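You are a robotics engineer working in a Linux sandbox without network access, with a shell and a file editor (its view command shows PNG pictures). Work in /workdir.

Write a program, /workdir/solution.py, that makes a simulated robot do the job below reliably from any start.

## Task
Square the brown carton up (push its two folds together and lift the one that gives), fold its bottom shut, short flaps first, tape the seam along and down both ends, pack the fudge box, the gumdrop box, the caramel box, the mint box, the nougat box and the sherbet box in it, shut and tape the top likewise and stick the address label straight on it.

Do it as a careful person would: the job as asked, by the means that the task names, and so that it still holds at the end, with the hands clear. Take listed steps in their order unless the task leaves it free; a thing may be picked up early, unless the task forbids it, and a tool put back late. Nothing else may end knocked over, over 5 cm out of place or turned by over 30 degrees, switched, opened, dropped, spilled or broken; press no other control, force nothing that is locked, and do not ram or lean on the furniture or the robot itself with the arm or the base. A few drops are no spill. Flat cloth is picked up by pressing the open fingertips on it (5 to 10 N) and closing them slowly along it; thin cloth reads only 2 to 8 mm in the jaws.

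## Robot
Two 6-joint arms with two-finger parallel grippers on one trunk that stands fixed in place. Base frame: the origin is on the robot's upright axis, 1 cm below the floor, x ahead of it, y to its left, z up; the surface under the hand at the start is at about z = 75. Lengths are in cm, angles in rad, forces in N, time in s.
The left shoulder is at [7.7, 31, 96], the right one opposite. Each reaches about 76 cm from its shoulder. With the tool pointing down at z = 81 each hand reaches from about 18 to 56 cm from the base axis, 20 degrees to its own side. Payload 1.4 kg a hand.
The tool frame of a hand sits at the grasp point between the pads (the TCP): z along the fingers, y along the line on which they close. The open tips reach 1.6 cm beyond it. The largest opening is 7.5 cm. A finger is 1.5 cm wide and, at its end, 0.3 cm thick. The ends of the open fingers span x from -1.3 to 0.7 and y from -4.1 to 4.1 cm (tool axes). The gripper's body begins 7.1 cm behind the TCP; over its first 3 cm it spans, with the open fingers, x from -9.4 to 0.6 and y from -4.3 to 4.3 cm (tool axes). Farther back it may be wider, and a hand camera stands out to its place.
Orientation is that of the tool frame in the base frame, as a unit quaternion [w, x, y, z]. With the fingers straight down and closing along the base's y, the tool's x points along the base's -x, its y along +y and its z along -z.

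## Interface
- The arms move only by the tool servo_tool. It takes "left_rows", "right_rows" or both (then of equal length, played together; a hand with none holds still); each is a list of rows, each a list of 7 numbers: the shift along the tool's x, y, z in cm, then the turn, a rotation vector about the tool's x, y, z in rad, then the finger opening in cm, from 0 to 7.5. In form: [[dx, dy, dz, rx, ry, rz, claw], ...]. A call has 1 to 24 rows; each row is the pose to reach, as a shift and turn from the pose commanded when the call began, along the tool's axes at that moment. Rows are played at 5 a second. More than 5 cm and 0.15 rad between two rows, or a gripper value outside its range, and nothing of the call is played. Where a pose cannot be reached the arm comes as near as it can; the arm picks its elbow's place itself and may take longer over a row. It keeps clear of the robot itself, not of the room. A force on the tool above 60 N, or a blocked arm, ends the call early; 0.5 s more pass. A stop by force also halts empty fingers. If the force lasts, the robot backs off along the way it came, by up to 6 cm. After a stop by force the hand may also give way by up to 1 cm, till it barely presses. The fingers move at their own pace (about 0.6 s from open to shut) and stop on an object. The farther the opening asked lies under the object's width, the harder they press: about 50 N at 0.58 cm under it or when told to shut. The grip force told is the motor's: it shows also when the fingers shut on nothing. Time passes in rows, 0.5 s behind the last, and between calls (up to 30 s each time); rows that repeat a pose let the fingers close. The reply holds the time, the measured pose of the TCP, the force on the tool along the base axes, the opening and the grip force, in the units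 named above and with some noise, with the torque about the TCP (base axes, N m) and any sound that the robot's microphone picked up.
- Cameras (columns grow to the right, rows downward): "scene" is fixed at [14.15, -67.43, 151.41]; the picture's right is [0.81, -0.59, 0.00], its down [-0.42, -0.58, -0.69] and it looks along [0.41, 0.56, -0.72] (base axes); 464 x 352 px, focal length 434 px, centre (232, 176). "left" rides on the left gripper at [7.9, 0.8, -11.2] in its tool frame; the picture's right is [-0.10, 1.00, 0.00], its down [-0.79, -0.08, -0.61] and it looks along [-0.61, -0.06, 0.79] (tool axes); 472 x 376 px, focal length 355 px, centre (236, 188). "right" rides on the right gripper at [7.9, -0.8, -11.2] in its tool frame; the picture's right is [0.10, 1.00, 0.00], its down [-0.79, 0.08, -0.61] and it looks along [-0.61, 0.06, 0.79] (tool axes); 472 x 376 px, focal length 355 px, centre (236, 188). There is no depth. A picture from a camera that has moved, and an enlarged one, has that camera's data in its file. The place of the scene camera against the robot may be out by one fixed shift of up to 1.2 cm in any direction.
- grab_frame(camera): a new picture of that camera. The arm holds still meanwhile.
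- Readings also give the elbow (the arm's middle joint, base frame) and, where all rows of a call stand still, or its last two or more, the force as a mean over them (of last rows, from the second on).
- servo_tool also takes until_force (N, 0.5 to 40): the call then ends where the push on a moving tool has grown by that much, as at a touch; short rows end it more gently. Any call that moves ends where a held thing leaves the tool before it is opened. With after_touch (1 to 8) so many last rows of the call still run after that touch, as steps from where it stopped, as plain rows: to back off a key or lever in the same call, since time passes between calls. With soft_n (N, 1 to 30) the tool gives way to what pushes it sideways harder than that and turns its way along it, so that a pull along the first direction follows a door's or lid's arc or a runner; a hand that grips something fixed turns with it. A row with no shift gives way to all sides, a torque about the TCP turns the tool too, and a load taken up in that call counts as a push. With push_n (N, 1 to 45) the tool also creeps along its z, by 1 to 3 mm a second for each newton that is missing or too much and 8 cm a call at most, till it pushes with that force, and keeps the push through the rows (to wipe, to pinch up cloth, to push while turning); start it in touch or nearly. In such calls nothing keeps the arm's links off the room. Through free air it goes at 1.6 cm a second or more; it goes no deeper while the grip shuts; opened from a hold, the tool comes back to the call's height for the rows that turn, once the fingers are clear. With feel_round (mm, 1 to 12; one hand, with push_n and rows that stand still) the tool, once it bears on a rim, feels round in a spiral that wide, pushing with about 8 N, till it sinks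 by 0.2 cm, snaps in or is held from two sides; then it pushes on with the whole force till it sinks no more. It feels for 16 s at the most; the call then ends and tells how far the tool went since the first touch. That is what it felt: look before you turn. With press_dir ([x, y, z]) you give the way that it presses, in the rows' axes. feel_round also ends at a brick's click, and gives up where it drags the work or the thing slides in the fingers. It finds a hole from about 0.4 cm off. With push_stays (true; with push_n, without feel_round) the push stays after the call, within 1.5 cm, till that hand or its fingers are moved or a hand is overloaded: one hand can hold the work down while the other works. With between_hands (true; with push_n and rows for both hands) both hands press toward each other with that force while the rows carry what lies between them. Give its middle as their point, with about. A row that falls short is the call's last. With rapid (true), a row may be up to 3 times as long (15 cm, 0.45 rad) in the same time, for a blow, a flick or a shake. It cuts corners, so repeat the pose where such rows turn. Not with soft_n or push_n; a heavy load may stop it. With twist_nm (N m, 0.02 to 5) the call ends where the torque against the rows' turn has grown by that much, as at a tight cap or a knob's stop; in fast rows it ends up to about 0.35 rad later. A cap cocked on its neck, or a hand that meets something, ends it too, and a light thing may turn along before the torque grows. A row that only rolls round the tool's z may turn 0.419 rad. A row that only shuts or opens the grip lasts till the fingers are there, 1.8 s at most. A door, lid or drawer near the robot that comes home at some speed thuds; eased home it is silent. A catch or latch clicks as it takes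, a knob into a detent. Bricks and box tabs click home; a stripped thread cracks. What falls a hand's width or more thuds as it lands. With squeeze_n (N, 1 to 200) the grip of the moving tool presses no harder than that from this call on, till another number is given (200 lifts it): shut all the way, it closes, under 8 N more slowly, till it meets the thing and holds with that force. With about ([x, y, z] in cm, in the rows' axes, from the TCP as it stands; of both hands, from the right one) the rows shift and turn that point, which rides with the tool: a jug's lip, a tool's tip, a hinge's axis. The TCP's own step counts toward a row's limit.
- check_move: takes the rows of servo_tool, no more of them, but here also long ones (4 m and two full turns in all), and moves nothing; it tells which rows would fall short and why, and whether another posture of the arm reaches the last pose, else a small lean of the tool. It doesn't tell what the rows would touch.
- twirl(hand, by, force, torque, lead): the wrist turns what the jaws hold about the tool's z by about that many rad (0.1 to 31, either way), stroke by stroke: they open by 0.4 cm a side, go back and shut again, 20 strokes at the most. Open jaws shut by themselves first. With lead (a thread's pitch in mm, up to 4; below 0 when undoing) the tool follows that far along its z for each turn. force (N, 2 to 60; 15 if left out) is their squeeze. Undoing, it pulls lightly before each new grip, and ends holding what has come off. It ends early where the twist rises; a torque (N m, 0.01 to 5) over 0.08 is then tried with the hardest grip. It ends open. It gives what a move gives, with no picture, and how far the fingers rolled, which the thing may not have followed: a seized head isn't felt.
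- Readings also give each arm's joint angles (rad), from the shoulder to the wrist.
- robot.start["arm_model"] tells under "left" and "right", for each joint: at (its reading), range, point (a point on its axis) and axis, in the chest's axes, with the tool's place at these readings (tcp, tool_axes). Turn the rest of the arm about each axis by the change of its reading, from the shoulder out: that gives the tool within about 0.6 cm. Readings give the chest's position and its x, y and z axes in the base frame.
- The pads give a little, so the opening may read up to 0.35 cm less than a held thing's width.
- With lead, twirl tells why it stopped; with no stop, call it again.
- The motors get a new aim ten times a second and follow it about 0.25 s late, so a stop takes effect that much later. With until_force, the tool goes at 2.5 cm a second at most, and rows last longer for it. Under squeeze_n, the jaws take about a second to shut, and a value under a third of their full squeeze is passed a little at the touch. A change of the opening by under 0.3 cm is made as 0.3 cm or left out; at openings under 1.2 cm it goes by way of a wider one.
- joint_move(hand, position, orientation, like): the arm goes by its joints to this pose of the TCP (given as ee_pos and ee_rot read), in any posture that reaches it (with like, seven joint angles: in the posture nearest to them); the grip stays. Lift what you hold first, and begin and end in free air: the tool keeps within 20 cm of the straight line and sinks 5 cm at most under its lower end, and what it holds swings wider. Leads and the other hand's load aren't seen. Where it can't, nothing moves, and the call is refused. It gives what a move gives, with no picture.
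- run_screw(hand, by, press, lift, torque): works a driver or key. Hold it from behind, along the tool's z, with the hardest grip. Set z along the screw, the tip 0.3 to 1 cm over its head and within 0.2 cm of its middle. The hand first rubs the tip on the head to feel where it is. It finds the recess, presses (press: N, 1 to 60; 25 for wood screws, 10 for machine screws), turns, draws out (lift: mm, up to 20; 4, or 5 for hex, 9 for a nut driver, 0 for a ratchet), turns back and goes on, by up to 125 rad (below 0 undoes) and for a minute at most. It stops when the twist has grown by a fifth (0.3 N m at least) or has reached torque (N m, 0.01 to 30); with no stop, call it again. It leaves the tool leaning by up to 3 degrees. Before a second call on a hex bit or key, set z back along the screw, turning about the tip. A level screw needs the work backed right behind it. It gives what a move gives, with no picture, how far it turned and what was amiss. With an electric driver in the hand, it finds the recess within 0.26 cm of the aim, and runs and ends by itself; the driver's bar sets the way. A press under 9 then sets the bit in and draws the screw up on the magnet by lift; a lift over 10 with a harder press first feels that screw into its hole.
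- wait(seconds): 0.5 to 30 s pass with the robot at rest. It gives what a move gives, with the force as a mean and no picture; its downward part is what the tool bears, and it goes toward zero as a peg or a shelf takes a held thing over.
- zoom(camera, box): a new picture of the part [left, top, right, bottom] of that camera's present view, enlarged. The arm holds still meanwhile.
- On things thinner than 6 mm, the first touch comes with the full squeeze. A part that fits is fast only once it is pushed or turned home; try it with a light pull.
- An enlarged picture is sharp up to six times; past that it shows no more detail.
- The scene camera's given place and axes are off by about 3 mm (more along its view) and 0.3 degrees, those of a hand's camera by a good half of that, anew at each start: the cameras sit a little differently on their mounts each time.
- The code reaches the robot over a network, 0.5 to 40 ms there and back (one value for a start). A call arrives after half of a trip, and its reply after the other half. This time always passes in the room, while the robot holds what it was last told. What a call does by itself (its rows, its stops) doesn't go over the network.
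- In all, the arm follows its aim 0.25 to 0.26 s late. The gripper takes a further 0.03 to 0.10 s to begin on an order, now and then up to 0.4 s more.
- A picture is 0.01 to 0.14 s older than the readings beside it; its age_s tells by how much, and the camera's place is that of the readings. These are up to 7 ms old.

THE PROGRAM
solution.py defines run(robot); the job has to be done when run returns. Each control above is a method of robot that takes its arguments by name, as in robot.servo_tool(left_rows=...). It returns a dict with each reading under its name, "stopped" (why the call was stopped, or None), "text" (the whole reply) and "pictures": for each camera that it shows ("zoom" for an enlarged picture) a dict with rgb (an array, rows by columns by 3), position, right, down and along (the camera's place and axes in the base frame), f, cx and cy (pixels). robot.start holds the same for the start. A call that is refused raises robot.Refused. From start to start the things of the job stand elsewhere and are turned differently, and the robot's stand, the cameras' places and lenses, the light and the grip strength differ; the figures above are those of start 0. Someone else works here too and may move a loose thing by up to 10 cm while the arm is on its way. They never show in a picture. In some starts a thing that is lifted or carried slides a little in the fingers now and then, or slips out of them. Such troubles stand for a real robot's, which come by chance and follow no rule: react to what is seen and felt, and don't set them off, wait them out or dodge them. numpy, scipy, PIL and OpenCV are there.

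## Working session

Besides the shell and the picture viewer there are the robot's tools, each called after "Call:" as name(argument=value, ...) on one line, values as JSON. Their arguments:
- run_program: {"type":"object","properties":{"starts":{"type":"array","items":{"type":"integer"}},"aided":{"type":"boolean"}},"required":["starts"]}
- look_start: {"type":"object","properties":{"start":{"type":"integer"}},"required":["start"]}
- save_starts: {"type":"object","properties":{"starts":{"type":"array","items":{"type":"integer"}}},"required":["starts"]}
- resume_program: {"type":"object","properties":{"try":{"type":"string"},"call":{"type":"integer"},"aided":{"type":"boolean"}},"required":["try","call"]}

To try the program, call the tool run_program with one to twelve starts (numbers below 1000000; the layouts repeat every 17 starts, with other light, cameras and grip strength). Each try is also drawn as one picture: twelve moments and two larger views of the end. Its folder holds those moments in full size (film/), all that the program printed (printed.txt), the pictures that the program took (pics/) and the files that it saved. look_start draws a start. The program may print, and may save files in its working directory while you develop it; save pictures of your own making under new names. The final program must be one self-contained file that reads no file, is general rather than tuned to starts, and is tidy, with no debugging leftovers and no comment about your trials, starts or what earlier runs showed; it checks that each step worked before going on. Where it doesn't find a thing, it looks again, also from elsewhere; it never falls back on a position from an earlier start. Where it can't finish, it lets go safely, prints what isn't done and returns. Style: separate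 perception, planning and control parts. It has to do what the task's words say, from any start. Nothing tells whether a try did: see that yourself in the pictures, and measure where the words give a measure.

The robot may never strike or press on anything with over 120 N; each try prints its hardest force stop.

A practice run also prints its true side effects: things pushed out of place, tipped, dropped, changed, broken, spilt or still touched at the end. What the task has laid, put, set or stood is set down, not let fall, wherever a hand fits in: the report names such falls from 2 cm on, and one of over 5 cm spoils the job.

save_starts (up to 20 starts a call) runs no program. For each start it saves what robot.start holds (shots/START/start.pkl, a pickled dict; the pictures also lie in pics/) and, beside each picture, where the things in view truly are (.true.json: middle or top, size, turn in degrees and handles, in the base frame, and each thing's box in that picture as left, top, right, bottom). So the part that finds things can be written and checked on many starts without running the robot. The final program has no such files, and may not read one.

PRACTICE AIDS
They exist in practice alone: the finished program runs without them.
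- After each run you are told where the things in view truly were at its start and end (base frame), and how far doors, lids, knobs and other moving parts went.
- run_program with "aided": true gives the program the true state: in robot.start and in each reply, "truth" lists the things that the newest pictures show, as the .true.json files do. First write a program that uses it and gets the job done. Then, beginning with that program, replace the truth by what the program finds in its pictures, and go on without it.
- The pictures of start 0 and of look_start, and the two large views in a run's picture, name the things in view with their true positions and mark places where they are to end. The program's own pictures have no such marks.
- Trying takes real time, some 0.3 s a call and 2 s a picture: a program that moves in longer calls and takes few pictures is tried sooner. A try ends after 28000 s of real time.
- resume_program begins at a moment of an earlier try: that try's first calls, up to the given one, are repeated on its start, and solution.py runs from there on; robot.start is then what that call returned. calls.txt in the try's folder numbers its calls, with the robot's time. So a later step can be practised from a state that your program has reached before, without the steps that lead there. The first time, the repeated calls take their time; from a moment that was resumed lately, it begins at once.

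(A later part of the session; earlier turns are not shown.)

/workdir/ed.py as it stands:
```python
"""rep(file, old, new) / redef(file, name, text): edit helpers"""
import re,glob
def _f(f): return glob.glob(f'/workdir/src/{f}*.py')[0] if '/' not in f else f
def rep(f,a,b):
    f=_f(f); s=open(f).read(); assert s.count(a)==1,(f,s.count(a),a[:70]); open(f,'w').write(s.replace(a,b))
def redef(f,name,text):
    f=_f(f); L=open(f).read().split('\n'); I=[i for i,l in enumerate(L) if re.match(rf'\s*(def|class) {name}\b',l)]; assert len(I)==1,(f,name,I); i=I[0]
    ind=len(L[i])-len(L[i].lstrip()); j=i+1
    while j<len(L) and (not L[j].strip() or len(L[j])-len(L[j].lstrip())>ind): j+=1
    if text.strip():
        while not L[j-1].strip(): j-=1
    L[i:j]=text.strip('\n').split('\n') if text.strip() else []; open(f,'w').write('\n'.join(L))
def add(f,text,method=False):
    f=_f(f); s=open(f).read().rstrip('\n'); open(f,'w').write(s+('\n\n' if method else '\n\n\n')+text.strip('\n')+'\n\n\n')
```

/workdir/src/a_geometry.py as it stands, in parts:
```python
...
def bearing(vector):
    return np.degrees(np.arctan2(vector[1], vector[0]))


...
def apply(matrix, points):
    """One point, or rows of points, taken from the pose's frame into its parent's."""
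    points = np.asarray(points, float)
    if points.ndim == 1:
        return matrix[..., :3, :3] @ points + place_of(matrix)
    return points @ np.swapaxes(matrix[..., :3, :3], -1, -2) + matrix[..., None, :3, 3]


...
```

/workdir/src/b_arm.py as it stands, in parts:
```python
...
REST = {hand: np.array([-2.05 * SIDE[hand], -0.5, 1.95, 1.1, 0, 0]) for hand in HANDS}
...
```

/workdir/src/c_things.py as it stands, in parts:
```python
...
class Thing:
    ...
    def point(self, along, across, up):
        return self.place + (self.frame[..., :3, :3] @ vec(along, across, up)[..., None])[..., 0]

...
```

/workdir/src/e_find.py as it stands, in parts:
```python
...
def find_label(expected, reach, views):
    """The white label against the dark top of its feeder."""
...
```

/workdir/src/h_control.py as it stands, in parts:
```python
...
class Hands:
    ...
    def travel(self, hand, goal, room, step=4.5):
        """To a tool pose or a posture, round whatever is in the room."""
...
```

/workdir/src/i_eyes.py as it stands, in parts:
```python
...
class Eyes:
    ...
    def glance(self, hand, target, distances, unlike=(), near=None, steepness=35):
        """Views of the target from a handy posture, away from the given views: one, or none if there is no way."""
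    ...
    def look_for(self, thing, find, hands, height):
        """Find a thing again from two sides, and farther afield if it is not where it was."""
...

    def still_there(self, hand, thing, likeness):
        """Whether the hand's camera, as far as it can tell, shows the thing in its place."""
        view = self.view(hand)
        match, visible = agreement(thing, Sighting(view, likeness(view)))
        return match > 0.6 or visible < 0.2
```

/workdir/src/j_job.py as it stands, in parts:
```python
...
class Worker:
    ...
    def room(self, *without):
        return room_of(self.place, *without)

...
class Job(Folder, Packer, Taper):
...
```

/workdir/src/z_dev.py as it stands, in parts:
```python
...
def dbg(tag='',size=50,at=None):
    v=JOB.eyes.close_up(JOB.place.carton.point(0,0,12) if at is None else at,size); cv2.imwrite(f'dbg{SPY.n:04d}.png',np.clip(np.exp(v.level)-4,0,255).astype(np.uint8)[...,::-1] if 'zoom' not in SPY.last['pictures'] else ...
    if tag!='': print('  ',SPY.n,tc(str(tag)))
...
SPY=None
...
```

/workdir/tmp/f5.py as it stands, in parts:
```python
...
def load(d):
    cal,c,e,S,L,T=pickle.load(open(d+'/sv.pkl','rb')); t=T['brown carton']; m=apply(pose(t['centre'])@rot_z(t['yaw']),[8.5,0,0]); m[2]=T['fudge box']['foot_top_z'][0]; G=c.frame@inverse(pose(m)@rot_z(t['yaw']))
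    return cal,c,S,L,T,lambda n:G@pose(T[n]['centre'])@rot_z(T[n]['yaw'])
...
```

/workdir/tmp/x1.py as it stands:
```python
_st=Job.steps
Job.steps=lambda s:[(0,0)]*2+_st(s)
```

```bash
cd /workdir && sed -n 331,620p src/j_job.py; cat src/z_dev.py
```

```text
            hands.gap['right'] = straddling_gap(corner)
            hands.move(right=hands.pressing('right', tool, carton.way(-1.5, 0, -10)), step=1)
        hands.wait(7)
        hands.move(right=[*tools[:4:-1], clear], step=1.2)
        self.place.carton = carton.opened_to(90)

    def square_up(self):
        goal = plan_squaring_spot(self.place, self.spot)
        self.eyes.look_at_carton(x=3, y=3)
        self.shape(lambda carton: carton.is_near(goal, 2.5, 7), lambda: self.slide_flat(goal), x=3, y=3)
        self.shape(lambda carton: carton.corner > 28, self.unfold, corner=15, y=3)
        self.shape(lambda carton: carton.corner > 84, self.overbend, corner=10, y=3)

    def take_flap(self, hand, tools):
        """Begin a planned pinch; gives the poses that remain."""
        hands = self.hands
        self.give_way(OTHER[hand], tools)
        hands.grip(**{hand: PINCH_GAP})
        hands.travel(hand, tools[0], self.room())
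        hands.move(**{hand: tools[1]}, step=1.5)
        hands.pinch(hand)
        return tools[2:]

    def stand_up(self, goal):
        """Take the upper flap that faces the robot, and roll the carton onto its far end."""
        hands, carton = self.hands, self.place.carton
        states = standing_up(carton, goal, 30)
        _, first, *tools, clear = plan_pinch(hands.arm['left'], 'F', states, self.room(carton), 0.03)
        hands.travel('right', ASIDE['right'], self.room())
        hands.grip(left=6)
        bent, straight = (place_of(state.flap_frame('F') @ shift(z=carton.flap - 1.5)) for state in (states[0][1], carton))
        astride = pose(straight - bent) @ first
        hovers = pose(carton.way(*grid([0, 3, -3], [-5, -4, -3], 0))) @ astride
        hands.travel('left', hovers[np.minimum(hands.arm['left'].solve(hovers)[1], 0.05).argmax()], self.room())
        hands.move(left=[astride, first @ shift(y=2 * np.sign(first[2, 1]))], step=1)
        hands.gap['left'] = 2
        hands.move(left=first, step=0.7)
        hands.pinch('left')
        hands.move(left=tools, step=0.7, turn=0.05)
        self.place.carton = replace(carton.moved_to(goal.frame), lying=False)
        hands.unpinch('left', clear)
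        self.eyes.look_at_carton(x=3, y=3, yaw=8, corner=6, F=8)

    def lay_on_side(self):
        """A quarter turn between two fingertips."""
        hands, carton = self.hands, self.place.carton
        goal = plan_rolling_spot(self.place, self.spot)
        paths = {hand: plan_roll(hands.arm[hand], hand, carton, goal, self.room(carton)) for hand in HANDS}
        ways = unit(apply(paths['right'], FINGERTIP) - apply(paths['left'], FINGERTIP))
        hands.grip(left=0, right=0)
        self.give_way('left', paths['right'][:1])
        for hand in ('right', 'left'):
            hands.travel(hand, paths[hand][0], self.room())
        aims = {hand: [hands.pressing(hand, tool, -ROLLING_SQUEEZE * SIDE[hand] * way) for tool, way in zip(paths[hand], ways)]
                for hand in HANDS}
        hands.move(**{hand: [paths[hand][1], aims[hand][1]] for hand in HANDS}, step=0.7)
        hands.move(**{hand: aims[hand][2:-1] for hand in HANDS}, step=0.7)
        self.place.carton = goal
        hands.move(**{hand: paths[hand][-2:] for hand in HANDS}, step=0.7)
        self.eyes.look_at_carton(x=3, y=3, yaw=6)

    def stand_on_bottom(self):
        self.stand_up(self.packing_spot)


class Folder(Erector):
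    """Folds the flaps of the standing carton's upper end."""
    CREASE = 50         # a fresh crease is too stiff for a push; pinched and bent this far, it gives
    OVERBEND = 152      # from this far in, a flap springs back to about shut

    def plan_crease(self, hand, name, carton, room):
        """Take the flap where it is, bring the carton into the given state, bend the flap and ease it back."""
        states = folding(carton, name, self.CREASE)
        return plan_pinch(self.hands.arm[hand], name, [(np.eye(4), self.place.carton), *states, states[-2]], room)

    def bend(self, hand, name, tools):
        hands = self.hands
        *tools, back, clear = tools
        hands.move(**{hand: [hands.pressing(hand, tool, -3 * UP) for tool in tools]}, step=1, turn=0.07)
        hands.wait(3)
        hands.move(**{hand: back}, step=1)
        self.place.carton = replace(self.place.carton, **{name: sprung_back(self.CREASE)})
        hands.unpinch(hand, clear)

    def crease(self, hand, name, carton=None):
        carton = carton or self.place.carton
        bending = self.take_flap(hand, self.plan_crease(hand, name, carton, self.room_for(hand, self.place.carton)))
        self.place.carton = carton
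        self.bend(hand, name, bending)

    def crease_short_flaps(self):
        """The left hand holds a long flap, so that the right one can pull the walls square as it begins."""
        carton, arms = self.place.carton, self.hands.arm
        square = carton.opened_to(90)
        room = self.room(carton)
        room = replace(room, balls=arms['right'].swept(self.plan_crease('right', 'R', square, room), PINCH_GAP))
        clear, = self.take_flap('left', plan_pinch(arms['left'], 'F', [(np.eye(4), carton)], room))
        self.crease('right', 'R', square)
        self.hands.unpinch('left', clear)
        self.eyes.look_at_carton(corner=4, R=15)
        self.crease('right', 'L')
        self.eyes.look_at_carton(corner=4, L=15)

    def plan_push(self, hand, name, states, rooms, across):
        """The poses of a push on a short flap, and the aims that give it the force needed."""
        tools = plan_flap_push(self.hands.arm[hand], hand, name, states, rooms, across)
        return tools, np.array([self.hands.pressing(hand, tool, force * state.flap_frame(name)[:3, 1])
                                for tool, force, state in zip(tools, (0, 1, 3, 3, 3, 3, 3.5), states)])

    def push_short_flaps(self, left, right, across=0., last_room=None):
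        """Both at once, so that the carton stays put; gives the aims of each hand, which stays at the last."""
        hands, carton = self.hands, self.place.carton
        angles = np.minimum(np.linspace(min(carton.L, carton.R, 70) + 18, left, 6)[:, None], (left, right))
        states, room = [carton] + [replace(carton, L=now[0], R=now[1]) for now in angles], self.room(carton)
        tools, left_aims = self.plan_push('left', 'L', states, [room] * len(states), 0)
        rooms = [replace(room, balls=hands.arm['left'].swept(tool)) for tool in tools]
        if last_room:
            rooms[-1] = replace(last_room, balls=tuple(map(np.concatenate, zip(rooms[-1].balls, last_room.balls))))
        aims = {'left': left_aims, 'right': self.plan_push('right', 'R', states, rooms, across)[1]}
        hands.grip(left=0, right=0)
        self.give_way('left', aims['right'][:1])
        for hand in ('right', 'left'):
            hands.travel(hand, aims[hand][0], self.room())
        hands.move(**{hand: aims[hand][1:] for hand in HANDS}, step=1, turn=0.1)
        hands.wait(6)
        return aims

    def fold_short_bottom_flaps(self):
        aims = self.push_short_flaps(self.OVERBEND, self.OVERBEND)
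        self.hands.move(**{hand: aims[hand][-2::-1] for hand in HANDS}, step=1.5)
        self.place.carton = replace(self.place.carton, corner=90, L=90, R=90)
        self.eyes.look_at_carton(L=12, R=12)

    def fold_short_top_flaps(self):
        """The boxes keep the right flap from being pushed far in, so the right hand stays on it."""
        hands, shut = self.hands, replace(self.place.carton, L=90, R=94)
        arm, room = hands.arm['left'], self.room(self.place.carton)
        to_come = [*plan_pinch(arm, 'F', folding(shut, 'F', self.CREASE), room),
                   *plan_flap_press(arm, replace(shut, F=sprung_back(self.CREASE)), 'F', room)]
        aims = self.push_short_flaps(self.OVERBEND, shut.R, -3.8, replace(room, balls=arm.swept(to_come, PINCH_GAP)))
        hands.holding_down['right'] = True
        hands.move(left=aims['left'][-2::-1], step=1.5)
        self.place.carton = shut
        self.eyes.look_at_carton(L=12)

    def fold_long_top_flaps(self):
        self.fold_long_flap('F', self.place.carton)
        self.lift_off('right', self.hands.tool('right'), 11)
        self.fold_long_flap('N', self.packing_spot)

    def press_flap(self, name):
        """The pad grips, so it can press plumb and does not push the carton away."""
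        hands, carton = self.hands, self.place.carton
        hover, *tools, clear = plan_flap_press(hands.arm['left'], carton, name, self.room_for('left', carton))
        self.give_way('right', tools)
        hands.grip(left=PINCH_GAP)
        hands.travel('left', hover, self.room())
        hands.move(left=[hands.pressing('left', tool, -force * UP) for tool, force in zip(tools, (0, 0, 4, 8, 10, 12))], step=0.8)
        hands.wait(6)
        hands.move(left=[*tools[:-4:-1], clear], step=1.2)
        self.place.carton = replace(carton, **{name: sprung_back(90)})

    def fold_long_flap(self, name, spot):
        self.shape(lambda carton: getattr(carton, name) > 17,
                   lambda: self.crease('left', name, self.place.carton.moved_to(spot.frame)), **{name: 12})
        self.shape(lambda carton: getattr(carton, name) > 45, lambda: self.press_flap(name), **{name: 12})

    def fold_long_bottom_flaps(self):
        for name in 'FN':
            self.fold_long_flap(name, self.spot)


class Taper(GunHandler):
    """Runs one strip of tape up the right end, along the seam and down the left end."""

    def roller(self):
        """The roller's place in the carton's frame, with heights counted from the shut flaps."""
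        carton = self.place.carton
        return apply(inverse(carton.frame) @ self.hands.tool('right') @ inverse(self.grasp), Gun.ROLLER) - carton.top * UP

    def roller_aim(self, along, up, dip, push=0., press=0.):
        carton = self.place.carton
        return self.bearing_gun(pose(carton.way(*self.trim)) @ gun_on_seam(carton, along, carton.top + up, dip),
                                carton.way(push, 0, -press))

    def roll(self, *stations):
        """Lead the roller through the stations, then learn how far it has strayed from the seam."""
        self.hands.move(right=[self.roller_aim(*station) for station in stations], step=1, turn=0.08)
        self.trim[1] -= 0.5 * np.clip(self.roller()[1], -0.6, 0.6)
        print('  ', np.round(stations[-1], 1), self.roller().round(1))

    def gun_room(self, stations):
        """The room for the left hand while the gun goes through the stations."""
        carton = self.place.carton
        tools = [self.roller_aim(*station[:count]) for station in stations for count in (3, 5)]
        return replace(self.room(carton), balls=self.hands.arm['right'].swept(tools, 2.2, self.hands.load['right']))

    def fetch_gun(self):
        self.hands.travel('left', ASIDE['left'], self.room())
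        self.take_gun(hanging=True)
        self.trim = np.zeros(3)
        self.hands.travel('right', self.roller_aim(self.place.carton.end + 6, -TAB, FIRST_DIP), self.room(), step=3)
        dbg('gun', 60, self.hands.tool('right')[:3, 3] - 10 * UP)

    def tape_first_half(self):
        hands, carton, radius = self.hands, self.place.carton, Gun.ROLLER_RADIUS
        wall = carton.end + radius
        hold = plan_seam_hold(hands.arm['left'], carton, self.gun_room([(wall, radius, FIRST_DIP), (2, radius, FIRST_DIP)]))
        self.hold_down(hold, 16, OPEN, 7)
        self.place.carton = carton = replace(carton, N=90, F=90); dbg('held')
        self.roll((wall + 2, -TAB, FIRST_DIP))
        self.roll((wall + 1, -TAB, FIRST_DIP))
        self.roll((wall, -TAB, FIRST_DIP), (wall, -TAB, FIRST_DIP, -5.5))
        self.roll((wall, 1 - TAB, FIRST_DIP, -5.5, -1), (wall, -0.5, FIRST_DIP, -5.5, -1)); dbg('up')
        edge = self.roller()[0] - radius
        self.roll((wall, -0.5, FIRST_DIP, -2.5, -1), (wall, radius, FIRST_DIP, -2.5, -1))
        for push in (-3, -3.5, -4):
            if self.roller()[0] > edge + 0.1:
                self.roll((wall, radius + 0.3, FIRST_DIP, push, -1))
        along = min(self.roller()[0], edge - 0.4)
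        self.roll((along, radius, FIRST_DIP, -0.7, 9))
        for along in np.linspace(along, 2, 3)[1:]:
            self.roll((along, radius, FIRST_DIP, -1, 9))
        dbg('half')
        self.lift_off('left', hold, 4)

    def tape_second_half(self):
        hands, carton, radius = self.hands, self.place.carton, Gun.ROLLER_RADIUS
        wall = carton.end + radius
        stations = [(along, radius, dip) for along, dip in np.linspace((2, FIRST_DIP), (0.6 - carton.end, LAST_DIP), 5)]
        room = self.gun_room(stations + [(-wall, -TAB, LAST_DIP)]).plus(carton.blocks())
        hold, = plan_touch(hands.arm['left'], [carton.frame @ shift(-8, 6.8, carton.top)], room, -18 * UP)
        self.hold_down(hold, 18, 0, 4); dbg('held')
        for station in stations[1:]:
            self.roll((*station, -1, 9))
        dbg('end')
        along, _, top = self.roller() - radius * UP
        self.roll((along, radius, LAST_DIP), (-wall - 0.5, radius, LAST_DIP))
        self.roll((-wall - 0.5, top - 1.7, LAST_DIP))
        self.roll((-wall, top - 1.7, LAST_DIP, 5.5, 0.5))
        self.roll((-wall, top + 1 - TAB, LAST_DIP + 1, 5.5, 1)); dbg('down')
        self.roll((-wall, top - TAB, 55, 5.5, 0.5))
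        self.roll((-wall, top - TAB, 55), (-wall - 3, top - TAB, 55))
        self.roll((-wall - 4, 7, 70))
        self.lift_off('left', hold, 4)

    def gun_away(self):
        self.hands.travel('left', ASIDE['left'], self.room())
        self.lay_gun(self.gun_rest)


class Job(Folder, Packer, Taper):

    def steps(self):
        return [('look over the table', self.survey),
                ('lay the tape gun ready', self.ready_gun),
                ('make room', self.gather_boxes),
                ('square the carton', self.square_up),
                ('stand it up', lambda: self.stand_up(self.spot)),
                ('crease the short flaps', self.crease_short_flaps),
                ('fold the short flaps', self.fold_short_bottom_flaps),
                ('fold the long flaps', self.fold_long_bottom_flaps),
                ('fetch the gun', self.fetch_gun),
                ('tape 1', self.tape_first_half),
                ('tape 2', self.tape_second_half),
                ('gun away', self.gun_away),
                ('lay it on its side', self.lay_on_side),
                ('stand it on its bottom', self.stand_on_bottom),
                *((f'pack the {name} box', lambda name=name: self.pack(name)) for name in BOXES),
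                ('crease top', lambda: [(self.crease('right', name), self.eyes.look_at_carton(**{name: 12})) for name in 'RL']),
                ('short top', self.fold_short_top_flaps),
                ('long top', self.fold_long_top_flaps),
                ('fetch the gun', self.fetch_gun),
                ('tape 1', self.tape_first_half),
                ('tape 2', self.tape_second_half),
                ('gun away', self.gun_away)]


def run(robot):
    job = Job(robot)
    steps = job.steps()
    for index, (_, step) in enumerate(steps):
        try:
            step()
        except Trouble as trouble:
            job.let_go()
            print(f'Stopped, as {trouble}. Not done: ' + '; '.join(what for what, _ in steps[index:]))
            return
    print('The carton is packed, taped and labelled.')
# ---- development harness (not in the final build) ----
import pickle, time, traceback
np.set_printoptions(precision=2, suppress=True, linewidth=160)
class Spy:
    def __init__(s, robot):
        s.r=robot; s.start=robot.start; s.Refused=robot.Refused; s.n=0; s.truth={}; s.fresh={}; s.log=[]; s.take(robot.start); s.said=set(); s.pics=0
    def take(s, r):
        s.last=r
        if 'truth' in r: s.fresh.update({t['name']:t for t in r['truth']}); s.truth.update(s.fresh)
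    def __getattr__(s, name):
        def f(**k):
            s.n+=1; r=getattr(s.r,name)(**k)
            if name in('servo_tool','wait') and 'travel' not in [f.name for f in traceback.extract_stack()]: s.fresh={}
            s.take(r)
            if name in('grab_frame','zoom'): s.pics+=1
            for l in r['text'].split('\n'):
                if not l.startswith(('left_','right_','clock','chest','left joints allow','right joints allow')) and 'times; it has' not in l and l.strip() and l!='taken' and 'rip' not in l.split(): print(f'   [{s.n}]',l[:140])
            return r
        return f
import json, os, sys
CFG=json.load(open('/workdir/dev.json'))
WALLS={'front':(0,8.65),'back':(0,-8.65),'left':(-12.2,0),'right':(12.2,0)}
def true_carton(F):
    """middle, yaw, tilt, angles from the true state"""
    g=lambda n:F.get('brown carton '+n); A={n.split()[2][0]+n.split()[3][0]:t['now'] for n,t in F.items() if 'now' in t and n.startswith('brown')}
    th=A.get('rw',A.get('lw',180-A.get('bw',np.nan))); A['rw']=th; th=90 if np.isnan(th) else th; P,Q=[],[]
    for w,(x,y) in WALLS.items():
        c=np.array([x-y*cos(th),y*sin(th),0]); t=F.get('brown carton') if w=='front' else g(w+' wall'); d=np.array([np.sign(y),0,0]) if y else np.sign(x)*np.array([cos(th),-sin(th),0])
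        if t: P.append(c); Q.append(t['centre'])
        for e,s in (('bottom',-1),('top',1)):
            t=g(f'{w} {e} flap')
            if t: p=c+[0,0,s*(4.7 if x else 5.07)]; P+=[p,p+8*s*d]; Q+=[t['pivot'],np.array(t['pivot'])+8*np.array(t['axis'])]
    if len(P)<3: return None
    P,Q=np.array(P,float),np.array(Q,float); R=Rotation.align_vectors(Q-Q.mean(0),P-P.mean(0))[0].as_matrix()
    true_carton.R=R
    return Q.mean(0)-R@P.mean(0),wrap(bearing(R[:,0])+90,180)-90,np.degrees(np.arccos(min(1,abs(R[2,2])))),A
def tc(tag=''):
    t=true_carton(SPY.fresh)
    if t is None: return tag+' (no truth)'
    m,yaw,tilt,A=t; m=apply(JOB.dev['G'],m); end='t' if JOB.place.carton.other_end_shut else 'b'
    return f"{tag} T({m[0]:.1f},{m[1]:.1f},{yaw+bearing(JOB.dev['G'][:3,0]):.0f}) t{tilt:.0f} c{A.get('rw',A.get('lw',0)):.0f} "+' '.join(f'{k}{v:.0f}' for k,v in sorted(A.items()) if k[1]!='w' and abs(v)>1.5 and (k[1]==end or abs(v-90)>4))
def dbg(tag='',size=50,at=None):
    v=JOB.eyes.close_up(JOB.place.carton.point(0,0,12) if at is None else at,size); cv2.imwrite(f'dbg{SPY.n:04d}.png',np.clip(np.exp(v.level)-4,0,255).astype(np.uint8)[...,::-1] if 'zoom' not in SPY.last['pictures'] else SPY.last['pictures']['zoom']['rgb'][...,::-1])
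    if tag!='': print('  ',SPY.n,tc(str(tag)))
def lag(tag='',hs=HANDS):
    h=JOB.hands; R=JOB.place.carton.frame[:3,:3]; F=lambda v,n=1:' '.join(f'{x:.{n}f}' for x in v)
    print('  ',SPY.n,tag,*[f"| {k[0]} tip {F(apply(inverse(JOB.place.carton.frame),h.fingertip(k)))} lag {F((apply(h.order[k],FINGERTIP)-apply(h.read_pose(k),FINGERTIP))@R)} F {F(np.array(h.reading[k+'_contact_force'])@R,0)}" for k in hs])
def _wrap(cls,name,after):
    f=getattr(cls,name)
    def g(s,*a,**k):
        r=f(s,*a,**k); after(s,r,*a); return r
    setattr(cls,name,g)
def _seen(s,c,*a):
    if CFG.get('v',1) and 'G' in JOB.dev: print(f"  {SPY.n} see({c.x:.1f},{c.y:.1f},{c.yaw:.0f}) c{c.corner:.0f} "+' '.join(f'{n}{getattr(c,n):.0f}' for n in FLAPS if abs(getattr(c,n))>1.5),tc('|'))
_wrap(Eyes,'look_at_carton',_seen)
SHOTS=[]
_wrap(Eyes,'shoot',lambda s,r,*a:SHOTS.append(r))
def _logged(name):
    f=getattr(Eyes,name)
    def g(s,*a,**k):
        import copy
        del SHOTS[:]; before=copy.deepcopy(s.place); r=None
        try: r=f(s,*a,**k); return r
        finally:
            if SPY: save(f'look{SPY.n:04d}.pkl',dict(name=name,before=before,a=a,k=k,shots=SHOTS,r=r,truth=SPY.fresh,cal=s.calibration,G=JOB.dev.get('G')))
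    setattr(Eyes,name,g)
for _n in ('look_at_carton','look_at_box','look_at_gun'): _logged(_n)
def _surveyed(s,r):
    t=SPY.truth.get('brown carton'); c=s.place.carton
    if t: m=apply(pose(t['centre'])@rot_z(t['yaw']),[8.5,0,0]); m[2]=t['foot_top_z'][0]; JOB.dev['G']=c.frame@inverse(pose(m)@rot_z(t['yaw']))
_wrap(Eyes,'survey',_surveyed)
class _P(pickle.Pickler):
    def persistent_id(s,o):
        if isinstance(o,Spy): return 'SPY'
        if isinstance(o,type) and globals().get(o.__name__) is o: return o.__name__
class _U(pickle.Unpickler):
    def persistent_load(s,p): return globals()[p]
def save(name,o): _P(open(name,'wb')).dump(o)
def restore(name): return _U(open(name,'rb')).load()
SPY=None
def run(robot):
    global SPY,JOB
    SPY=Spy(robot); first=0; key=lambda r:[r['clock'],r['left_ee_pos'],r['right_ee_pos']]
    if robot.start['clock']>0:
        import glob
        for f in sorted(glob.glob('/workdir/runs/*/mark*.json'))[::-1]:
            k=json.load(open(f))
            if abs(k[0]-robot.start['clock'])<4 and np.allclose(k[1:],key(robot.start)[1:],atol=.5): break
        else: print('no mark',key(robot.start)); return
        JOB,first,SPY.n,T=restore(f[:-4]+'pkl'); SPY.truth={**T,**SPY.truth}; N=Job(SPY)
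        for a,b in ((JOB,N),(JOB.hands,N.hands),(JOB.eyes,N.eyes),(JOB.place,N.place)): a.__dict__.update({**b.__dict__,**a.__dict__})
    else: JOB=Job(SPY); JOB.dev={}
    for i,(what,step) in enumerate(JOB.steps()):
        if i<first: continue
        t0=time.process_time()
        try: step()
        except Exception as e:
            print('FAILED',what,SPY.n,repr(e),' < '.join(f'{f.name}:{f.lineno}' for f in traceback.extract_tb(e.__traceback__)[::-1][:5])); save('fail.pkl',JOB)
            if 'G' in JOB.dev: dbg('end')
            return
        print(f'#{i} {what[:14]} @{SPY.n} {time.process_time()-t0:.0f}s'); save(f'mark{i}.pkl',(JOB,i+1,SPY.n,SPY.truth)); json.dump(key(JOB.hands.reading),open(f'mark{i}.json','w'))
        if i>=CFG.get('until',99): break


def tips():
    t=true_carton(SPY.fresh); h=JOB.hands
    return ' '.join(str(np.round(h.fingertip(k)[2]-JOB.place.table,1)) for k in HANDS)+' z%.1f'%(apply(JOB.dev['G'],t[0])[2]-JOB.place.table)+' inK '+' '.join(str(np.round(true_carton.R.T@(apply(inverse(JOB.dev['G']),h.fingertip(k))-t[0]),1)) for k in HANDS)
```

```bash
cd /workdir && cat src/d_vision.py src/e_find.py
```

```text
# =============================================================================================
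# Perception: fitting models to pictures
# =============================================================================================

CARTON_TINT = np.array([0.20, -0.33])


def ramp(value, low, high):
    return np.clip((value - low) / (high - low), 0, 1)


class View:
    """A picture, its camera's pose, and where the robot may be in the way.

    A tint is (log red/green, log blue/green): shading hardly changes it.
    """

    def __init__(self, picture, frame):
        self.frame, self.focal = frame, picture['f']
        self.centre = np.array([picture['cx'], picture['cy']]) - 0.5
        self.level = np.log(cv2.GaussianBlur(picture['rgb'].astype(np.float32), (0, 0), 0.8) + 4)
        self.light = self.level.max(-1)
        self.tint = self.level[..., ::2] - self.level[..., 1:2]
        self.size = np.array(self.light.shape[::-1])
        self.hidden = np.zeros(self.light.shape, bool)
        self.may_be_carton = ~self.hidden
        self.grey, self.brown, self.table_light = np.zeros(2), CARTON_TINT, np.median(self.light)

    def rays(self, pixels):
        """Unit directions in the camera's frame."""
        slope = (pixels - self.centre) / self.focal
        return unit(vec(slope[..., 0], slope[..., 1], 1))

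    def pixels(self, seen):
        """Pixels of points given in the camera's frame."""
        return seen[..., :2] / np.maximum(seen[..., 2:], 0.1) * self.focal + self.centre

    def project(self, points):
        return self.pixels(apply(inverse(self.frame), points))

    def on_level(self, pixels, height):
        rays = self.rays(pixels) @ self.frame[:3, :3].T
        return place_of(self.frame) + rays * (height - self.frame[2, 3]) / np.minimum(rays[..., 2:], -1e-3)

    def shows(self, pixels):
        return ((pixels >= 0) & (pixels <= self.size - 1)).all(-1)

    def sample(self, image, pixels):
        index = np.clip(np.rint(pixels), 0, self.size - 1).astype(int)
        return image[index[..., 1], index[..., 0]]

    def lattice(self, step=1):
        return np.dstack(np.meshgrid(np.arange(0, self.size[0], step), np.arange(0, self.size[1], step)))

    def hide(self, middles, radii):
        mask = self.hidden.astype(np.uint8)
        for seen, radius in zip(apply(inverse(self.frame), middles), radii):
            if seen[2] > 2 * radius:
                size = self.focal * radius * norm(seen) / seen[2] ** 2
                cv2.circle(mask, np.rint(self.pixels(seen)).astype(int).tolist(), int(size), 1, -1)
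        self.hidden = mask > 0

    def beside(self, carton):
        """Make the view ready for a search for other things, which a carton that is not flat may hide."""
        seen = apply(inverse(self.frame), carton.faces())
        mask = beyond_outline(seen, self.rays(self.lattice()).reshape(-1, 3)) < 1 / norm(seen).mean()
        self.may_be_carton = mask.reshape(self.hidden.shape)
        self.hidden = self.hidden | (self.may_be_carton & (carton.corner > 8))
        return self


def beyond_outline(faces, rays):
    """By what angle each ray misses the outline of the faces (negative within it), in a camera's frame."""
    sides = unit(np.cross(faces, np.roll(faces, -1, -2)))
    sides *= -np.sign((sides * faces.mean(-2, keepdims=True)).sum(-1, keepdims=True))
    misses = sides.astype(np.float32).reshape(-1, 3) @ rays.astype(np.float32).T
    return misses.reshape(*sides.shape[:-1], -1).max(-2).min(-2)


def covered(faces, points):
    """Which points lie behind one of the rectangular faces, in a camera's frame."""
    origin = faces[..., 0, :]
    first, second = faces[..., 1, :] - origin, faces[..., 3, :] - origin
    axes = np.stack([np.cross(first, second), first / norm(first)[..., None] ** 2,
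                     second / norm(second)[..., None] ** 2]).astype(np.float32)
    offsets = (axes * origin).sum(-1, keepdims=True).astype(np.float32)
    along = axes @ np.swapaxes(points, -1, -2).astype(np.float32)
    part = offsets[0] / (along[0] + 1e-9)
    within = (np.abs(part * along[1:] - offsets[1:] - 0.5) < 0.5).all(0)
    return (within & (part > 0) & (part < 1 - 0.6 / norm(points)[..., None, :])).any(-2)


class Sighting:
    """What one view says about one thing.

    `likeness` gives for each pixel how much it looks like the thing: from -1, over 0 where the
    picture cannot tell, to 1.
    """

    def __init__(self, view, likeness):
        self.view = view
        self.likeness = np.where(view.hidden, np.maximum(likeness, 0), likeness).astype(np.float32)

    def attend(self, points, slack):
        """Prepare to score guesses that lie within `slack` of the points."""
        view = self.view
        self.density = view.focal / norm(points.mean(0) - place_of(view.frame))
        pixels = view.project(points)
        low = np.clip(pixels.min(0) - slack * self.density, 0, view.size - 1)
        high = np.clip(pixels.max(0) + slack * self.density, low + 1, view.size)
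        step = max(1., np.sqrt(np.prod(high - low) / 1500))
        spots = np.stack(grid(np.arange(low[0], high[0], step), np.arange(low[1], high[1], step)), -1)
        spots += np.random.default_rng(0).uniform(-0.5, 0.5, spots.shape) * step
        self.rays = view.rays(spots)
        self.gains = view.sample(cv2.GaussianBlur(self.likeness, (0, 0), step / 4), spots) * (step / self.density) ** 2
        slopes = [cv2.Sobel(view.level, cv2.CV_32F, *order, scale=1 / 8) for order in ((1, 0), (0, 1))]
        reach = max(1, int(0.2 * self.density))
        self.edges = np.stack([cv2.GaussianBlur(
            cv2.dilate(ramp(np.abs(slopes[0] * np.float32(cos(angle)) + slopes[1] * np.float32(sin(angle))).max(-1),
                            0.015, 0.06) * ~view.hidden, np.ones((2 * reach + 1,) * 2)), (0, 0), reach)
            for angle in range(0, 180, 30)]) - 0.3 * ~view.hidden

    def score(self, faces):
        """For each guess: the area of likeness that it covers, and the length of edges that it explains."""
        seen = apply(inverse(self.view.frame), faces)
        area = (beyond_outline(seen, self.rays) < 0) @ self.gains
        starts = seen.reshape(len(seen), -1, 1, 3)
        runs = np.roll(seen, -1, -2).reshape(starts.shape) - starts
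        points = starts + runs * np.linspace(0.1, 0.9, 5)[:, None]
        pixels = self.view.pixels(points)
        ways = pixels[:, :, 3:4] - pixels[:, :, 2:3]
        bins = np.rint(np.arctan2(ways[..., 0], -ways[..., 1]) * 6 / np.pi).astype(int) % 6
        index = np.clip(np.rint(pixels), 0, self.view.size - 1).astype(int)
        shown = self.view.shows(pixels) & ~covered(seen, points.reshape(len(seen), -1, 3)).reshape(pixels.shape[:-1])
        length = (self.edges[bins, index[..., 1], index[..., 0]] * shown * norm(ways)).sum((1, 2)) / self.density
        return area + 0.3 * length

    def contour(self, near=None, most=250):
        """Rays along the border of what looks like the thing, where nothing hides it."""
        inside = (self.likeness > 0).astype(np.uint8)
        inside = cv2.morphologyEx(inside, cv2.MORPH_OPEN, np.ones((3, 3)))
        border = (inside > cv2.erode(inside, np.ones((3, 3)))) & (cv2.erode(self.likeness, np.ones((5, 5))) < -0.4)
        pixels = np.argwhere(border & ~self.view.hidden)[:, ::-1]
        smooth = cv2.GaussianBlur(self.likeness, (0, 0), 1.)
        slope = np.stack([self.view.sample(cv2.Sobel(smooth, cv2.CV_32F, *order, scale=1 / 8), pixels)
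                          for order in ((1, 0), (0, 1))], -1)
        depth = np.clip(self.view.sample(smooth, pixels) / (norm(slope) + 1e-6), -2, 2)
        rays = self.view.rays(pixels - depth[:, None] * unit(slope))
        if near is not None:
            faces, slack = near
            seen = apply(inverse(self.view.frame), faces)
            rays = rays[np.abs(beyond_outline(seen, rays)) * norm(seen).mean() < slack]
        return rays[::len(rays) // most + 1]


def varied(thing, names, values):
    return replace(thing, **dict(zip(names, np.moveaxis(values, -1, 0))))


def search(thing, spread, sightings, rounds=12, crowd=120):
    """Vary the fields named in `spread` until the thing fits the sightings; gives it and its score."""
    names, sigma = list(spread), np.array(list(spread.values()), float)
    start = np.array([getattr(thing, name) for name in names], float)
    for sighting in sightings:
        sighting.attend(thing.faces().reshape(-1, 3), 3 + 2 * spread.get('x', 0))

    def scores(guesses):
        faces = varied(thing, names, guesses).faces()
        return sum(sighting.score(faces) for sighting in sightings) - 0.1 * norm((guesses - start) / sigma) ** 2

    dice = np.random.default_rng(0)
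    guesses = np.vstack([start, start + sigma * dice.normal(size=(3 * crowd, len(names)))])
    values = scores(guesses)
    for reach in np.geomspace(0.7, 0.06, rounds):
        best = np.argsort(-values)[:crowd // 8]
        steps = dice.standard_t(2, size=(crowd, len(names))) * (dice.random((crowd, len(names))) < 0.5)
        first, second, third = guesses[dice.choice(best, (3, crowd))]
        fresh = first + 0.5 * (second - third) * dice.random((crowd, 1)) + 0.6 * reach * sigma * steps
        fresh = np.clip(fresh, start - 3 * sigma, start + 3 * sigma)
        guesses, values = np.vstack([guesses[best], fresh]), np.r_[values[best], scores(fresh)]
    return varied(thing, names, guesses[values.argmax()]), values.max()


def refine(thing, spread, sightings):
    """Lay the outline of a nearly placed thing onto its contours."""
    names, sigma = list(spread), np.array(list(spread.values()), float)
    start = np.array([getattr(thing, name) for name in names], float)
    contours = [(inverse(sighting.view.frame), sighting.contour((thing.faces(), 1.))) for sighting in sightings]

    def misses(steps):
        faces = varied(thing, names, start + sigma * steps).faces()
        seen = [apply(camera, faces) for camera, _ in contours]
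        return np.concatenate([beyond_outline(faces, rays) * norm(faces).mean() / 0.15
                               for faces, (_, rays) in zip(seen, contours)])

    return varied(thing, names, start + sigma * robust_fit(misses, len(names)))


def robust_fit(misses, count, scales=(2, 1, 1, 1)):
    """Gauss-Newton steps for values of unit spread; misses far beyond the present scale count little."""
    values = np.zeros(count)
    for scale in scales:
        miss = misses(values)
        slopes = np.stack([misses(values + 0.01 * step) - miss for step in np.eye(count)], -1) / 0.01
        weighted = slopes.T * 0.2 / (scale ** 2 + miss ** 2)
        values = values - np.linalg.solve(weighted @ slopes + np.eye(count), weighted @ miss + values)
    return values


def agreement(thing, sighting):
    """The share of the thing's visible outline that looks like it, and the share of it that is visible."""
    view, corners = sighting.view, thing.faces().reshape(-1, 3)
    pixels = np.clip(view.project(corners), -view.size, 2 * view.size)
    spots = np.stack(grid(*np.linspace(pixels.min(0), pixels.max(0), 40).T), -1)
    spots = spots[beyond_outline(apply(inverse(view.frame), thing.faces()), view.rays(spots)) < 0]
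    likeness = view.sample(sighting.likeness, spots) * view.shows(spots)
    return (likeness > 0).sum() / max(1, (likeness != 0).sum()), (likeness != 0).sum() / max(1, len(spots))


# =============================================================================================
# Perception: finding the things
# =============================================================================================

def like_tint(view, tint, tolerance, palest=0.5, deepest=2.):
    """Likeness to a colour whose tint may be off sideways by the tolerance, and paler or deeper."""
    depth = view.tint @ (tint / (tint @ tint))
    off = np.abs(view.tint @ (unit(tint)[::-1] * [1, -1]))
    return 2 * np.minimum.reduce([ramp(depth, palest - 0.25, palest + 0.25), ramp(depth, deepest + 0.3, deepest - 0.3),
                                  ramp(off, 1.5 * tolerance, 0.5 * tolerance)]) - 1


def sight_carton(view):
    """Dark pixels, as in the carton's inside or on the robot, have no tint to go by."""
    return Sighting(view, like_tint(view, view.brown, 0.13) * ramp(view.light, 3.6, 4.1))


def patches(mask, least):
    """Pixel lists of the mask's connected patches, largest first."""
    count, labels, stats, _ = cv2.connectedComponentsWithStats(mask.astype(np.uint8))
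    order = 1 + np.argsort(-stats[1:, cv2.CC_STAT_AREA])
    return [np.argwhere(labels == label)[:, ::-1] for label in order[:8] if stats[label, cv2.CC_STAT_AREA] >= least]


def find_flat_carton(view, table):
    """The brown patch at table height, in front of the robot, that is most like the flat carton."""
    sighting, fits = sight_carton(view), []
    for patch in patches(cv2.erode(sighting.likeness, np.ones((5, 5))) > 0.5, 300)[:4]:
        x, y, _ = np.median(view.on_level(patch, table), 0)
        if 15 < x < 70 and abs(y) < 45:
            fits.append(search(Carton(x, y, table, -90), dict(x=4, y=6, yaw=15), [sighting], rounds=8))
    if fits:
        carton = refine(max(fits, key=lambda fit: fit[1])[0], dict(x=2, y=2, yaw=3, table=1), [sighting])
        match, visible = agreement(carton, sighting)
        if match > 0.9 and visible > 0.5:
            return carton
    return None


def fit_carton(expected, spread, sightings):
    """The carton that fits the sightings best, or None if even that leaves much of its outline empty."""
    carton, _ = search(expected, spread, sightings, rounds=6 + 2 * len(spread))
    carton = refine(carton, {name: 0.5 if name in ('x', 'y') else 2 for name in spread}, sightings)
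    match, visible = np.transpose([agreement(carton, sighting) for sighting in sightings])
    return carton if visible.sum() > 0.3 and match @ visible > 0.8 * visible.sum() else None


def like_hue(view, hue, least=0.3):
    """From 0 to 1. Before the carton an orange has to be deep, as its brown is a pale orange."""
    off = np.abs(wrap(np.degrees(np.arctan2(view.tint[..., 1], view.tint[..., 0])) - hue))
    near_brown = view.may_be_carton & (like_tint(view, view.brown, 0.11, deepest=1.6) > 0)
    return ramp(off, 28, 14) * ramp(norm(view.tint), 0.4 * least, 1.6 * least) * ~near_brown


def best_contrast(guesses, views, images, inside, outside):
    """The guess for which the images, over all views, are highest at `inside` against `outside`."""
    points = apply(guesses.frame, np.vstack([inside, outside])).astype(np.float32)
    total, count = np.zeros((2, len(points)))
    for view, image in zip(views, images):
        pixels = view.project(points)
        values = np.where(view.shows(pixels), view.sample(np.where(view.hidden, np.nan, image), pixels), np.nan)
        steps = np.clip(values[:, :len(inside)] - values[:, len(inside):], -1, 1)
        total, count = total + np.nansum(steps, 1), count + np.isfinite(steps).sum(1)
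    contrast = total / (count + 0.25 * len(inside) * np.sqrt(len(views)))
    return guesses.moved_to(guesses.frame[contrast.argmax()]), contrast.max()


def best_views(thing, views, most=5):
    """The views that show the thing whole and largest."""
    corners = thing.faces().reshape(-1, 3)

    def worth(view):
        pixels = view.project(corners)
        share = (view.shows(pixels) & ~view.sample(view.hidden, pixels)).mean()
        return (share - 0.55) * min(10., view.focal / norm(place_of(view.frame) - thing.place))

    return [view for view in sorted(views, key=worth)[::-1][:most] if worth(view) > 0]


def fit_seed(seed, spread, views, likeness):
    """Fit a roughly found thing; gives it and its score, or None if the pictures do not bear it out."""
    sightings = [Sighting(view, likeness(view)) for view in best_views(seed, views)]
    if not sightings:
        return None, 0
    thing, score = search(seed, spread, sightings)
    thing = refine(thing, {name: 3 if name == 'yaw' else sigma / 3 for name, sigma in spread.items()}, sightings)
    if np.median([agreement(thing, sighting)[0] for sighting in sightings]) < 0.7:
        return None, 0
    return thing, score


def around(thing, reach, step, yaws):
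    """Guesses within reach of a thing."""
    offsets = np.arange(-reach, reach + 0.1, step)
    x, y, yaw = grid(thing.x + offsets, thing.y + offsets, thing.yaw + np.asarray(yaws))
    return replace(thing, x=x, y=y, yaw=yaw)


def ring(radius, height, count=8):
    angles = np.arange(count) * 360 / count
    return vec(radius * cos(angles), radius * sin(angles), height)


def like_box(view, name, place):
    """Likeness to the box's two colours or, less so, to its white; the print on it is filled in."""
    _, hue, band_hue = BOXES[name]
    table_light = np.percentile(view.sample(view.light, view.project(place + ring(7.5, 0, 24))), 60)
    white = ramp(view.light - table_light, 0.03, 0.13) * (norm(view.tint) < 0.25)
    likeness = np.maximum.reduce([like_hue(view, hue), like_hue(view, band_hue), 0.7 * white])
    size = int(0.5 * view.focal / norm(place_of(view.frame) - place)) * 2 + 1
    return 2 * cv2.morphologyEx(likeness, cv2.MORPH_CLOSE, cv2.getStructuringElement(cv2.MORPH_ELLIPSE, (size, size))) - 1


def find_box(name, expected, reach, views, others):
    """The named box within reach of where it is expected, but not on one of the other things."""
    shape, hue, _ = BOXES[name]
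    guesses = around(expected, reach, 1, [0])
    free = np.all([block.distance(guesses.place + UP) > 1.2 for thing in others for block in thing.blocks()], 0)
    if not free.any():
        return None
    guesses = replace(guesses, x=guesses.x[free], y=guesses.y[free], yaw=expected.yaw)
    seed, contrast = best_contrast(guesses, views, [like_hue(view, hue) for view in views],
                                   np.vstack([ring(1.3, 2), ring(2.6, 1.5)]), ring(6.5, 2, 16))
    if contrast < 0.1:
        return None
    best, best_score = None, 0
    for order in ((0, 1, 2), (0, 2, 1), (1, 2, 0)):
        box, score = fit_seed(replace(seed, scale=1., shape=tuple(shape[index] for index in order)),
                              dict(x=1.2, y=1.2, yaw=50, scale=0.05), views,
                              lambda view: like_box(view, name, seed.place))
        if score > 1.1 * best_score:
            best, best_score = box, score
    return best


def like_gun(view):
    return 2 * like_hue(view, 0, 0.25) - 1


def find_gun(expected, reach, views):
    along = np.arange(1, 12, 1.5)
    inside = np.vstack([vec(along, 0, 3.5), Gun.ROLL + ring(2.5, 5.4)])
    outside = np.vstack([vec(along, 4 * (-1) ** np.arange(8), 3.5), Gun.ROLL + ring(5, 5.4)])
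    seed, contrast = best_contrast(around(expected, reach, 1.5, range(-60, 61, 8)), views,
                                   [like_gun(view) / 2 for view in views], inside, outside)
    if contrast < 0.35:
        return None
    return fit_seed(seed, dict(x=1, y=1.5, yaw=5), views, like_gun)[0]


def like_paper(view, label):
    light = cv2.morphologyEx(view.level.min(-1), cv2.MORPH_CLOSE, np.ones((5, 5)))
    spots = view.project(label.point(*grid(np.arange(-5, 6), np.arange(-3, 4), label.height)))
    white = np.percentile(view.sample(light, spots), 85)
    return 2 * ramp(light, white - 0.3, white - 0.05) - 1


def find_label(expected, reach, views):
    """The white label against the dark top of its feeder."""
    along, across = grid([-2, 0.3, 2.6, 4.8], [-1, 1])
    inside = np.vstack([vec(along, 3 * across, expected.height), vec(4.8, [-2.5, 0, 2.5], expected.height),
                        vec(-4.8, [-3, 3], expected.height)])
    outside = np.vstack([vec(along, 4.8 * across, expected.height), vec(7, [-2.5, 0, 2.5, -4.8, 4.8], expected.height)])
    seed, contrast = best_contrast(around(expected, reach, 1.2, range(-60, 61, 10)), views,
                                   [view.light for view in views], inside, outside)
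    if contrast < 0.4:
        return None
    return fit_seed(seed, dict(x=1, y=1, yaw=6, height=0.2), views, lambda view: like_paper(view, seed))[0]


def find_edge(start, yaw, distances, length, views):
    """A straight line on the table where it gets darker, going outward from `start` in the direction `yaw`."""
    distance, turn = grid(distances, range(-16, 17, 2))
    guesses = Thing(start[0] + distance * cos(yaw), start[1] + distance * sin(yaw), start[2], yaw + turn)
    along = np.linspace(-length / 2, length / 2, 24)
    return best_contrast(guesses, views, [4 * view.level[..., 1] for view in views],
                         vec(-0.8, along, 0), vec(0.8, along, 0))[0]
```

```bash
cd /workdir && python3 - <<'E'
import json,glob
for s in range(17):
    out={}
    for f in glob.glob(f'shots/{s}/pics/*.true.json')+glob.glob(f'shots/{s}/*.true.json'):
        d=json.load(open(f))
        L=d if isinstance(d,list) else d.get('things',d)
        for t in L:
            if 'label' in t['name']: out[t['name']]=t
    if s==13: print(out)
    print(s,[(n[:7],t['centre'],t.get('yaw'),t.get('size')) for n,t in out.items()])
E
ls tmp/*.png | head -40; grep -n "def plan_pinch" -A32 src/g_plans.py; grep -n "^PINCH_GAP\|^TAB\|_DIP" src/g_plans.py
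```

```text
0 [('address', [63.0, -40.9, 82.5], -94.0, [7.6, 11.4, 0.0])]
1 [('address', [61.4, -41.0, 81.7], -95.0, [7.6, 11.4, 0.0])]
2 [('address', [54.3, -30.1, 82.1], -94.0, [7.6, 11.4, 0.0])]
3 [('address', [69.7, -22.1, 82.3], -104.0, [7.6, 11.4, 0.0])]
4 [('address', [56.9, -45.9, 82.2], -92.0, [7.6, 11.4, 0.0])]
5 [('address', [59.1, -38.4, 80.5], -84.0, [7.6, 11.4, 0.0])]
6 [('address', [64.1, -36.0, 81.5], -113.0, [7.6, 11.4, 0.0])]
7 [('address', [49.4, -45.4, 82.2], -94.0, [7.6, 11.4, 0.0])]
8 [('address', [58.2, -50.6, 82.4], -132.0, [7.6, 11.4, 0.0])]
9 [('address', [70.2, -36.0, 81.0], -91.0, [7.6, 11.4, 0.0])]
10 [('address', [70.2, -50.8, 82.5], -69.0, [7.6, 11.4, 0.0])]
11 [('address', [45.9, -48.3, 81.7], -94.0, [7.6, 11.4, 0.0])]
12 [('address', [48.0, -51.9, 81.7], -96.0, [7.6, 11.4, 0.0])]
{'address label': {'name': 'address label', 'centre': [55.5, -41.4, 80.6], 'size': [7.6, 11.4, 0.0], 'yaw': -95.0, 'tilt': 0, 'foot_top_z': [80.5, 80.7]}}
13 [('address', [55.5, -41.4, 80.6], -95.0, [7.6, 11.4, 0.0])]
14 [('address', [68.4, -37.6, 82.0], -87.0, [7.6, 11.4, 0.0])]
15 [('address', [59.9, -27.1, 82.1], -75.0, [7.6, 11.4, 0.0])]
16 [('address', [65.3, -45.4, 81.3], -66.0, [7.6, 11.4, 0.0])]
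tmp/a.png
tmp/b.png
tmp/lay.png
tmp/m.png
tmp/m1.png
136:def plan_pinch(arm, name, states, room, middling=0.004):
137-    """Poses of a pinch that holds a flap through states of the carton; the first and last are clear of it.
138-
139-    A state is a pair: a motion of the whole carton, and the carton that it is applied to.
140-    """
141-    half = states[0][1].span(name) / 2 - 2.5
142-    along, slant, flip, depth = grid(np.linspace(-half, half, 9), np.arange(-80, 81, 8), [0, 180], [1.2, 2.2])
143-    pinches = [motion @ flap_pinch(carton, name, along, slant, flip, depth) for motion, carton in states]
144-    rooms = []
145-    for motion, carton in states:
146-        blocks = [Block(motion @ block.frame, block.half) for block in carton.blocks()]
147-        flap = blocks.pop(4 + FLAPS.index(name))
148-        rooms.append(room.plus(blocks, [flap]))
149-    comfort, ends = rate_paths(arm, np.stack(pinches, 1), rooms, 0, 0), []
150-    for end in (0, -1):
151-        (motion, carton), flap = states[end], rooms[end].grasped[-1]
152-        below = (pinches[end][:, :3, :3] @ FINGER_BALLS[:, :3].T).swapaxes(1, 2) @ -flap.frame[:3, 2] + FINGER_BALLS[:, 3]
153-        ends.append(motion @ flap_pinch(carton, name, along, slant, flip, -1.2 - below.max(1)))
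154-        comfort = np.minimum(comfort, rate_paths(arm, np.stack([ends[-1], pinches[end]], 1), rooms[end], PINCH_GAP, 0) + 0.05)
155-    best = best_of(comfort - middling * np.abs(along) - 0.001 * np.abs(slant) + 0.06 * depth, 'pinch the flap')
156-    return np.array([tools[best] for tools in (ends[0], *pinches, ends[1])])
157-
158-
159-def folding(carton, name, angle):
160-    """States of the carton while one flap is folded to the angle."""
161-    return [(np.eye(4), replace(carton, **{name: now})) for now in np.linspace(getattr(carton, name), angle, 5)]
162-
163-
164-def standing_up(lying, goal, bend):
165-    """States of a lying carton that is lifted by its upper flap, set on an edge, and tipped upright at the goal."""
166-    upright, half_width = replace(lying, lying=False), lying.width / 2 + CARD
167-    first = lying.frame @ shift(y=lying.flap / 2 - lying.rim / 2)
168-    last = goal.frame @ shift(y=-half_width)
24:TAB = 5.7                           # how far the tape goes down each end
25:FIRST_DIP, LAST_DIP = 98, 46
38:    stations = ((wall + 4, -TAB, FIRST_DIP), (wall + 2, 3, FIRST_DIP), (0, 3, 75), (-wall, 3, LAST_DIP), (-wall, 1 - TAB, LAST_DIP + 1))
133:PINCH_GAP = 4.5
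```

```bash
cd /workdir && export PYTHONPATH=$PYTHONPATH:. OMP_NUM_THREADS=1 OPENBLAS_NUM_THREADS=1 && python3 - <<'E'
from ed import *
rep('i_','''    def still_there(''','''    def look_at_label(self):
        label = self.place.label
        self.place.label = self.look_for(label, lambda reach, views: find_label(label, reach, views), ('right', 'right'), 5)
        return self.place.label

    def still_there(''')
rep('z_',"('look_at_carton','look_at_box','look_at_gun')","('look_at_carton','look_at_box','look_at_gun','look_at_label')")
E
cat > tmp/x2.py <<'E'
def exp1():
    J=JOB; h=J.hands; e=J.eyes; c=J.place.carton
    l=e.look_at_label(); t=SPY.truth['address label']; print(l, apply(J.dev['G'],t['centre']), t['yaw']+90+bearing(J.dev['G'][:3,0]))
    h.travel('right',REST['right'],J.room())
    dbg('',22,l.point(0,0,6))
    b=J.place.board; dbg('',45,b.point(8,-3,14))
    dbg('',34,c.point(0,0,5))
    e.glance('left',c.point(-12,0,8),(22,30),steepness=10)
    e.glance('right',c.point(12,0,8),(22,30),steepness=10)
    print([t for n,t in SPY.truth.items() if 'label' in n or 'tape' in n])
_st2=Job.steps
Job.steps=lambda s:_st2(s)+[('exp',exp1)]
E
./build tmp/x1.py tmp/x2.py
```

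```text
(no output)
```

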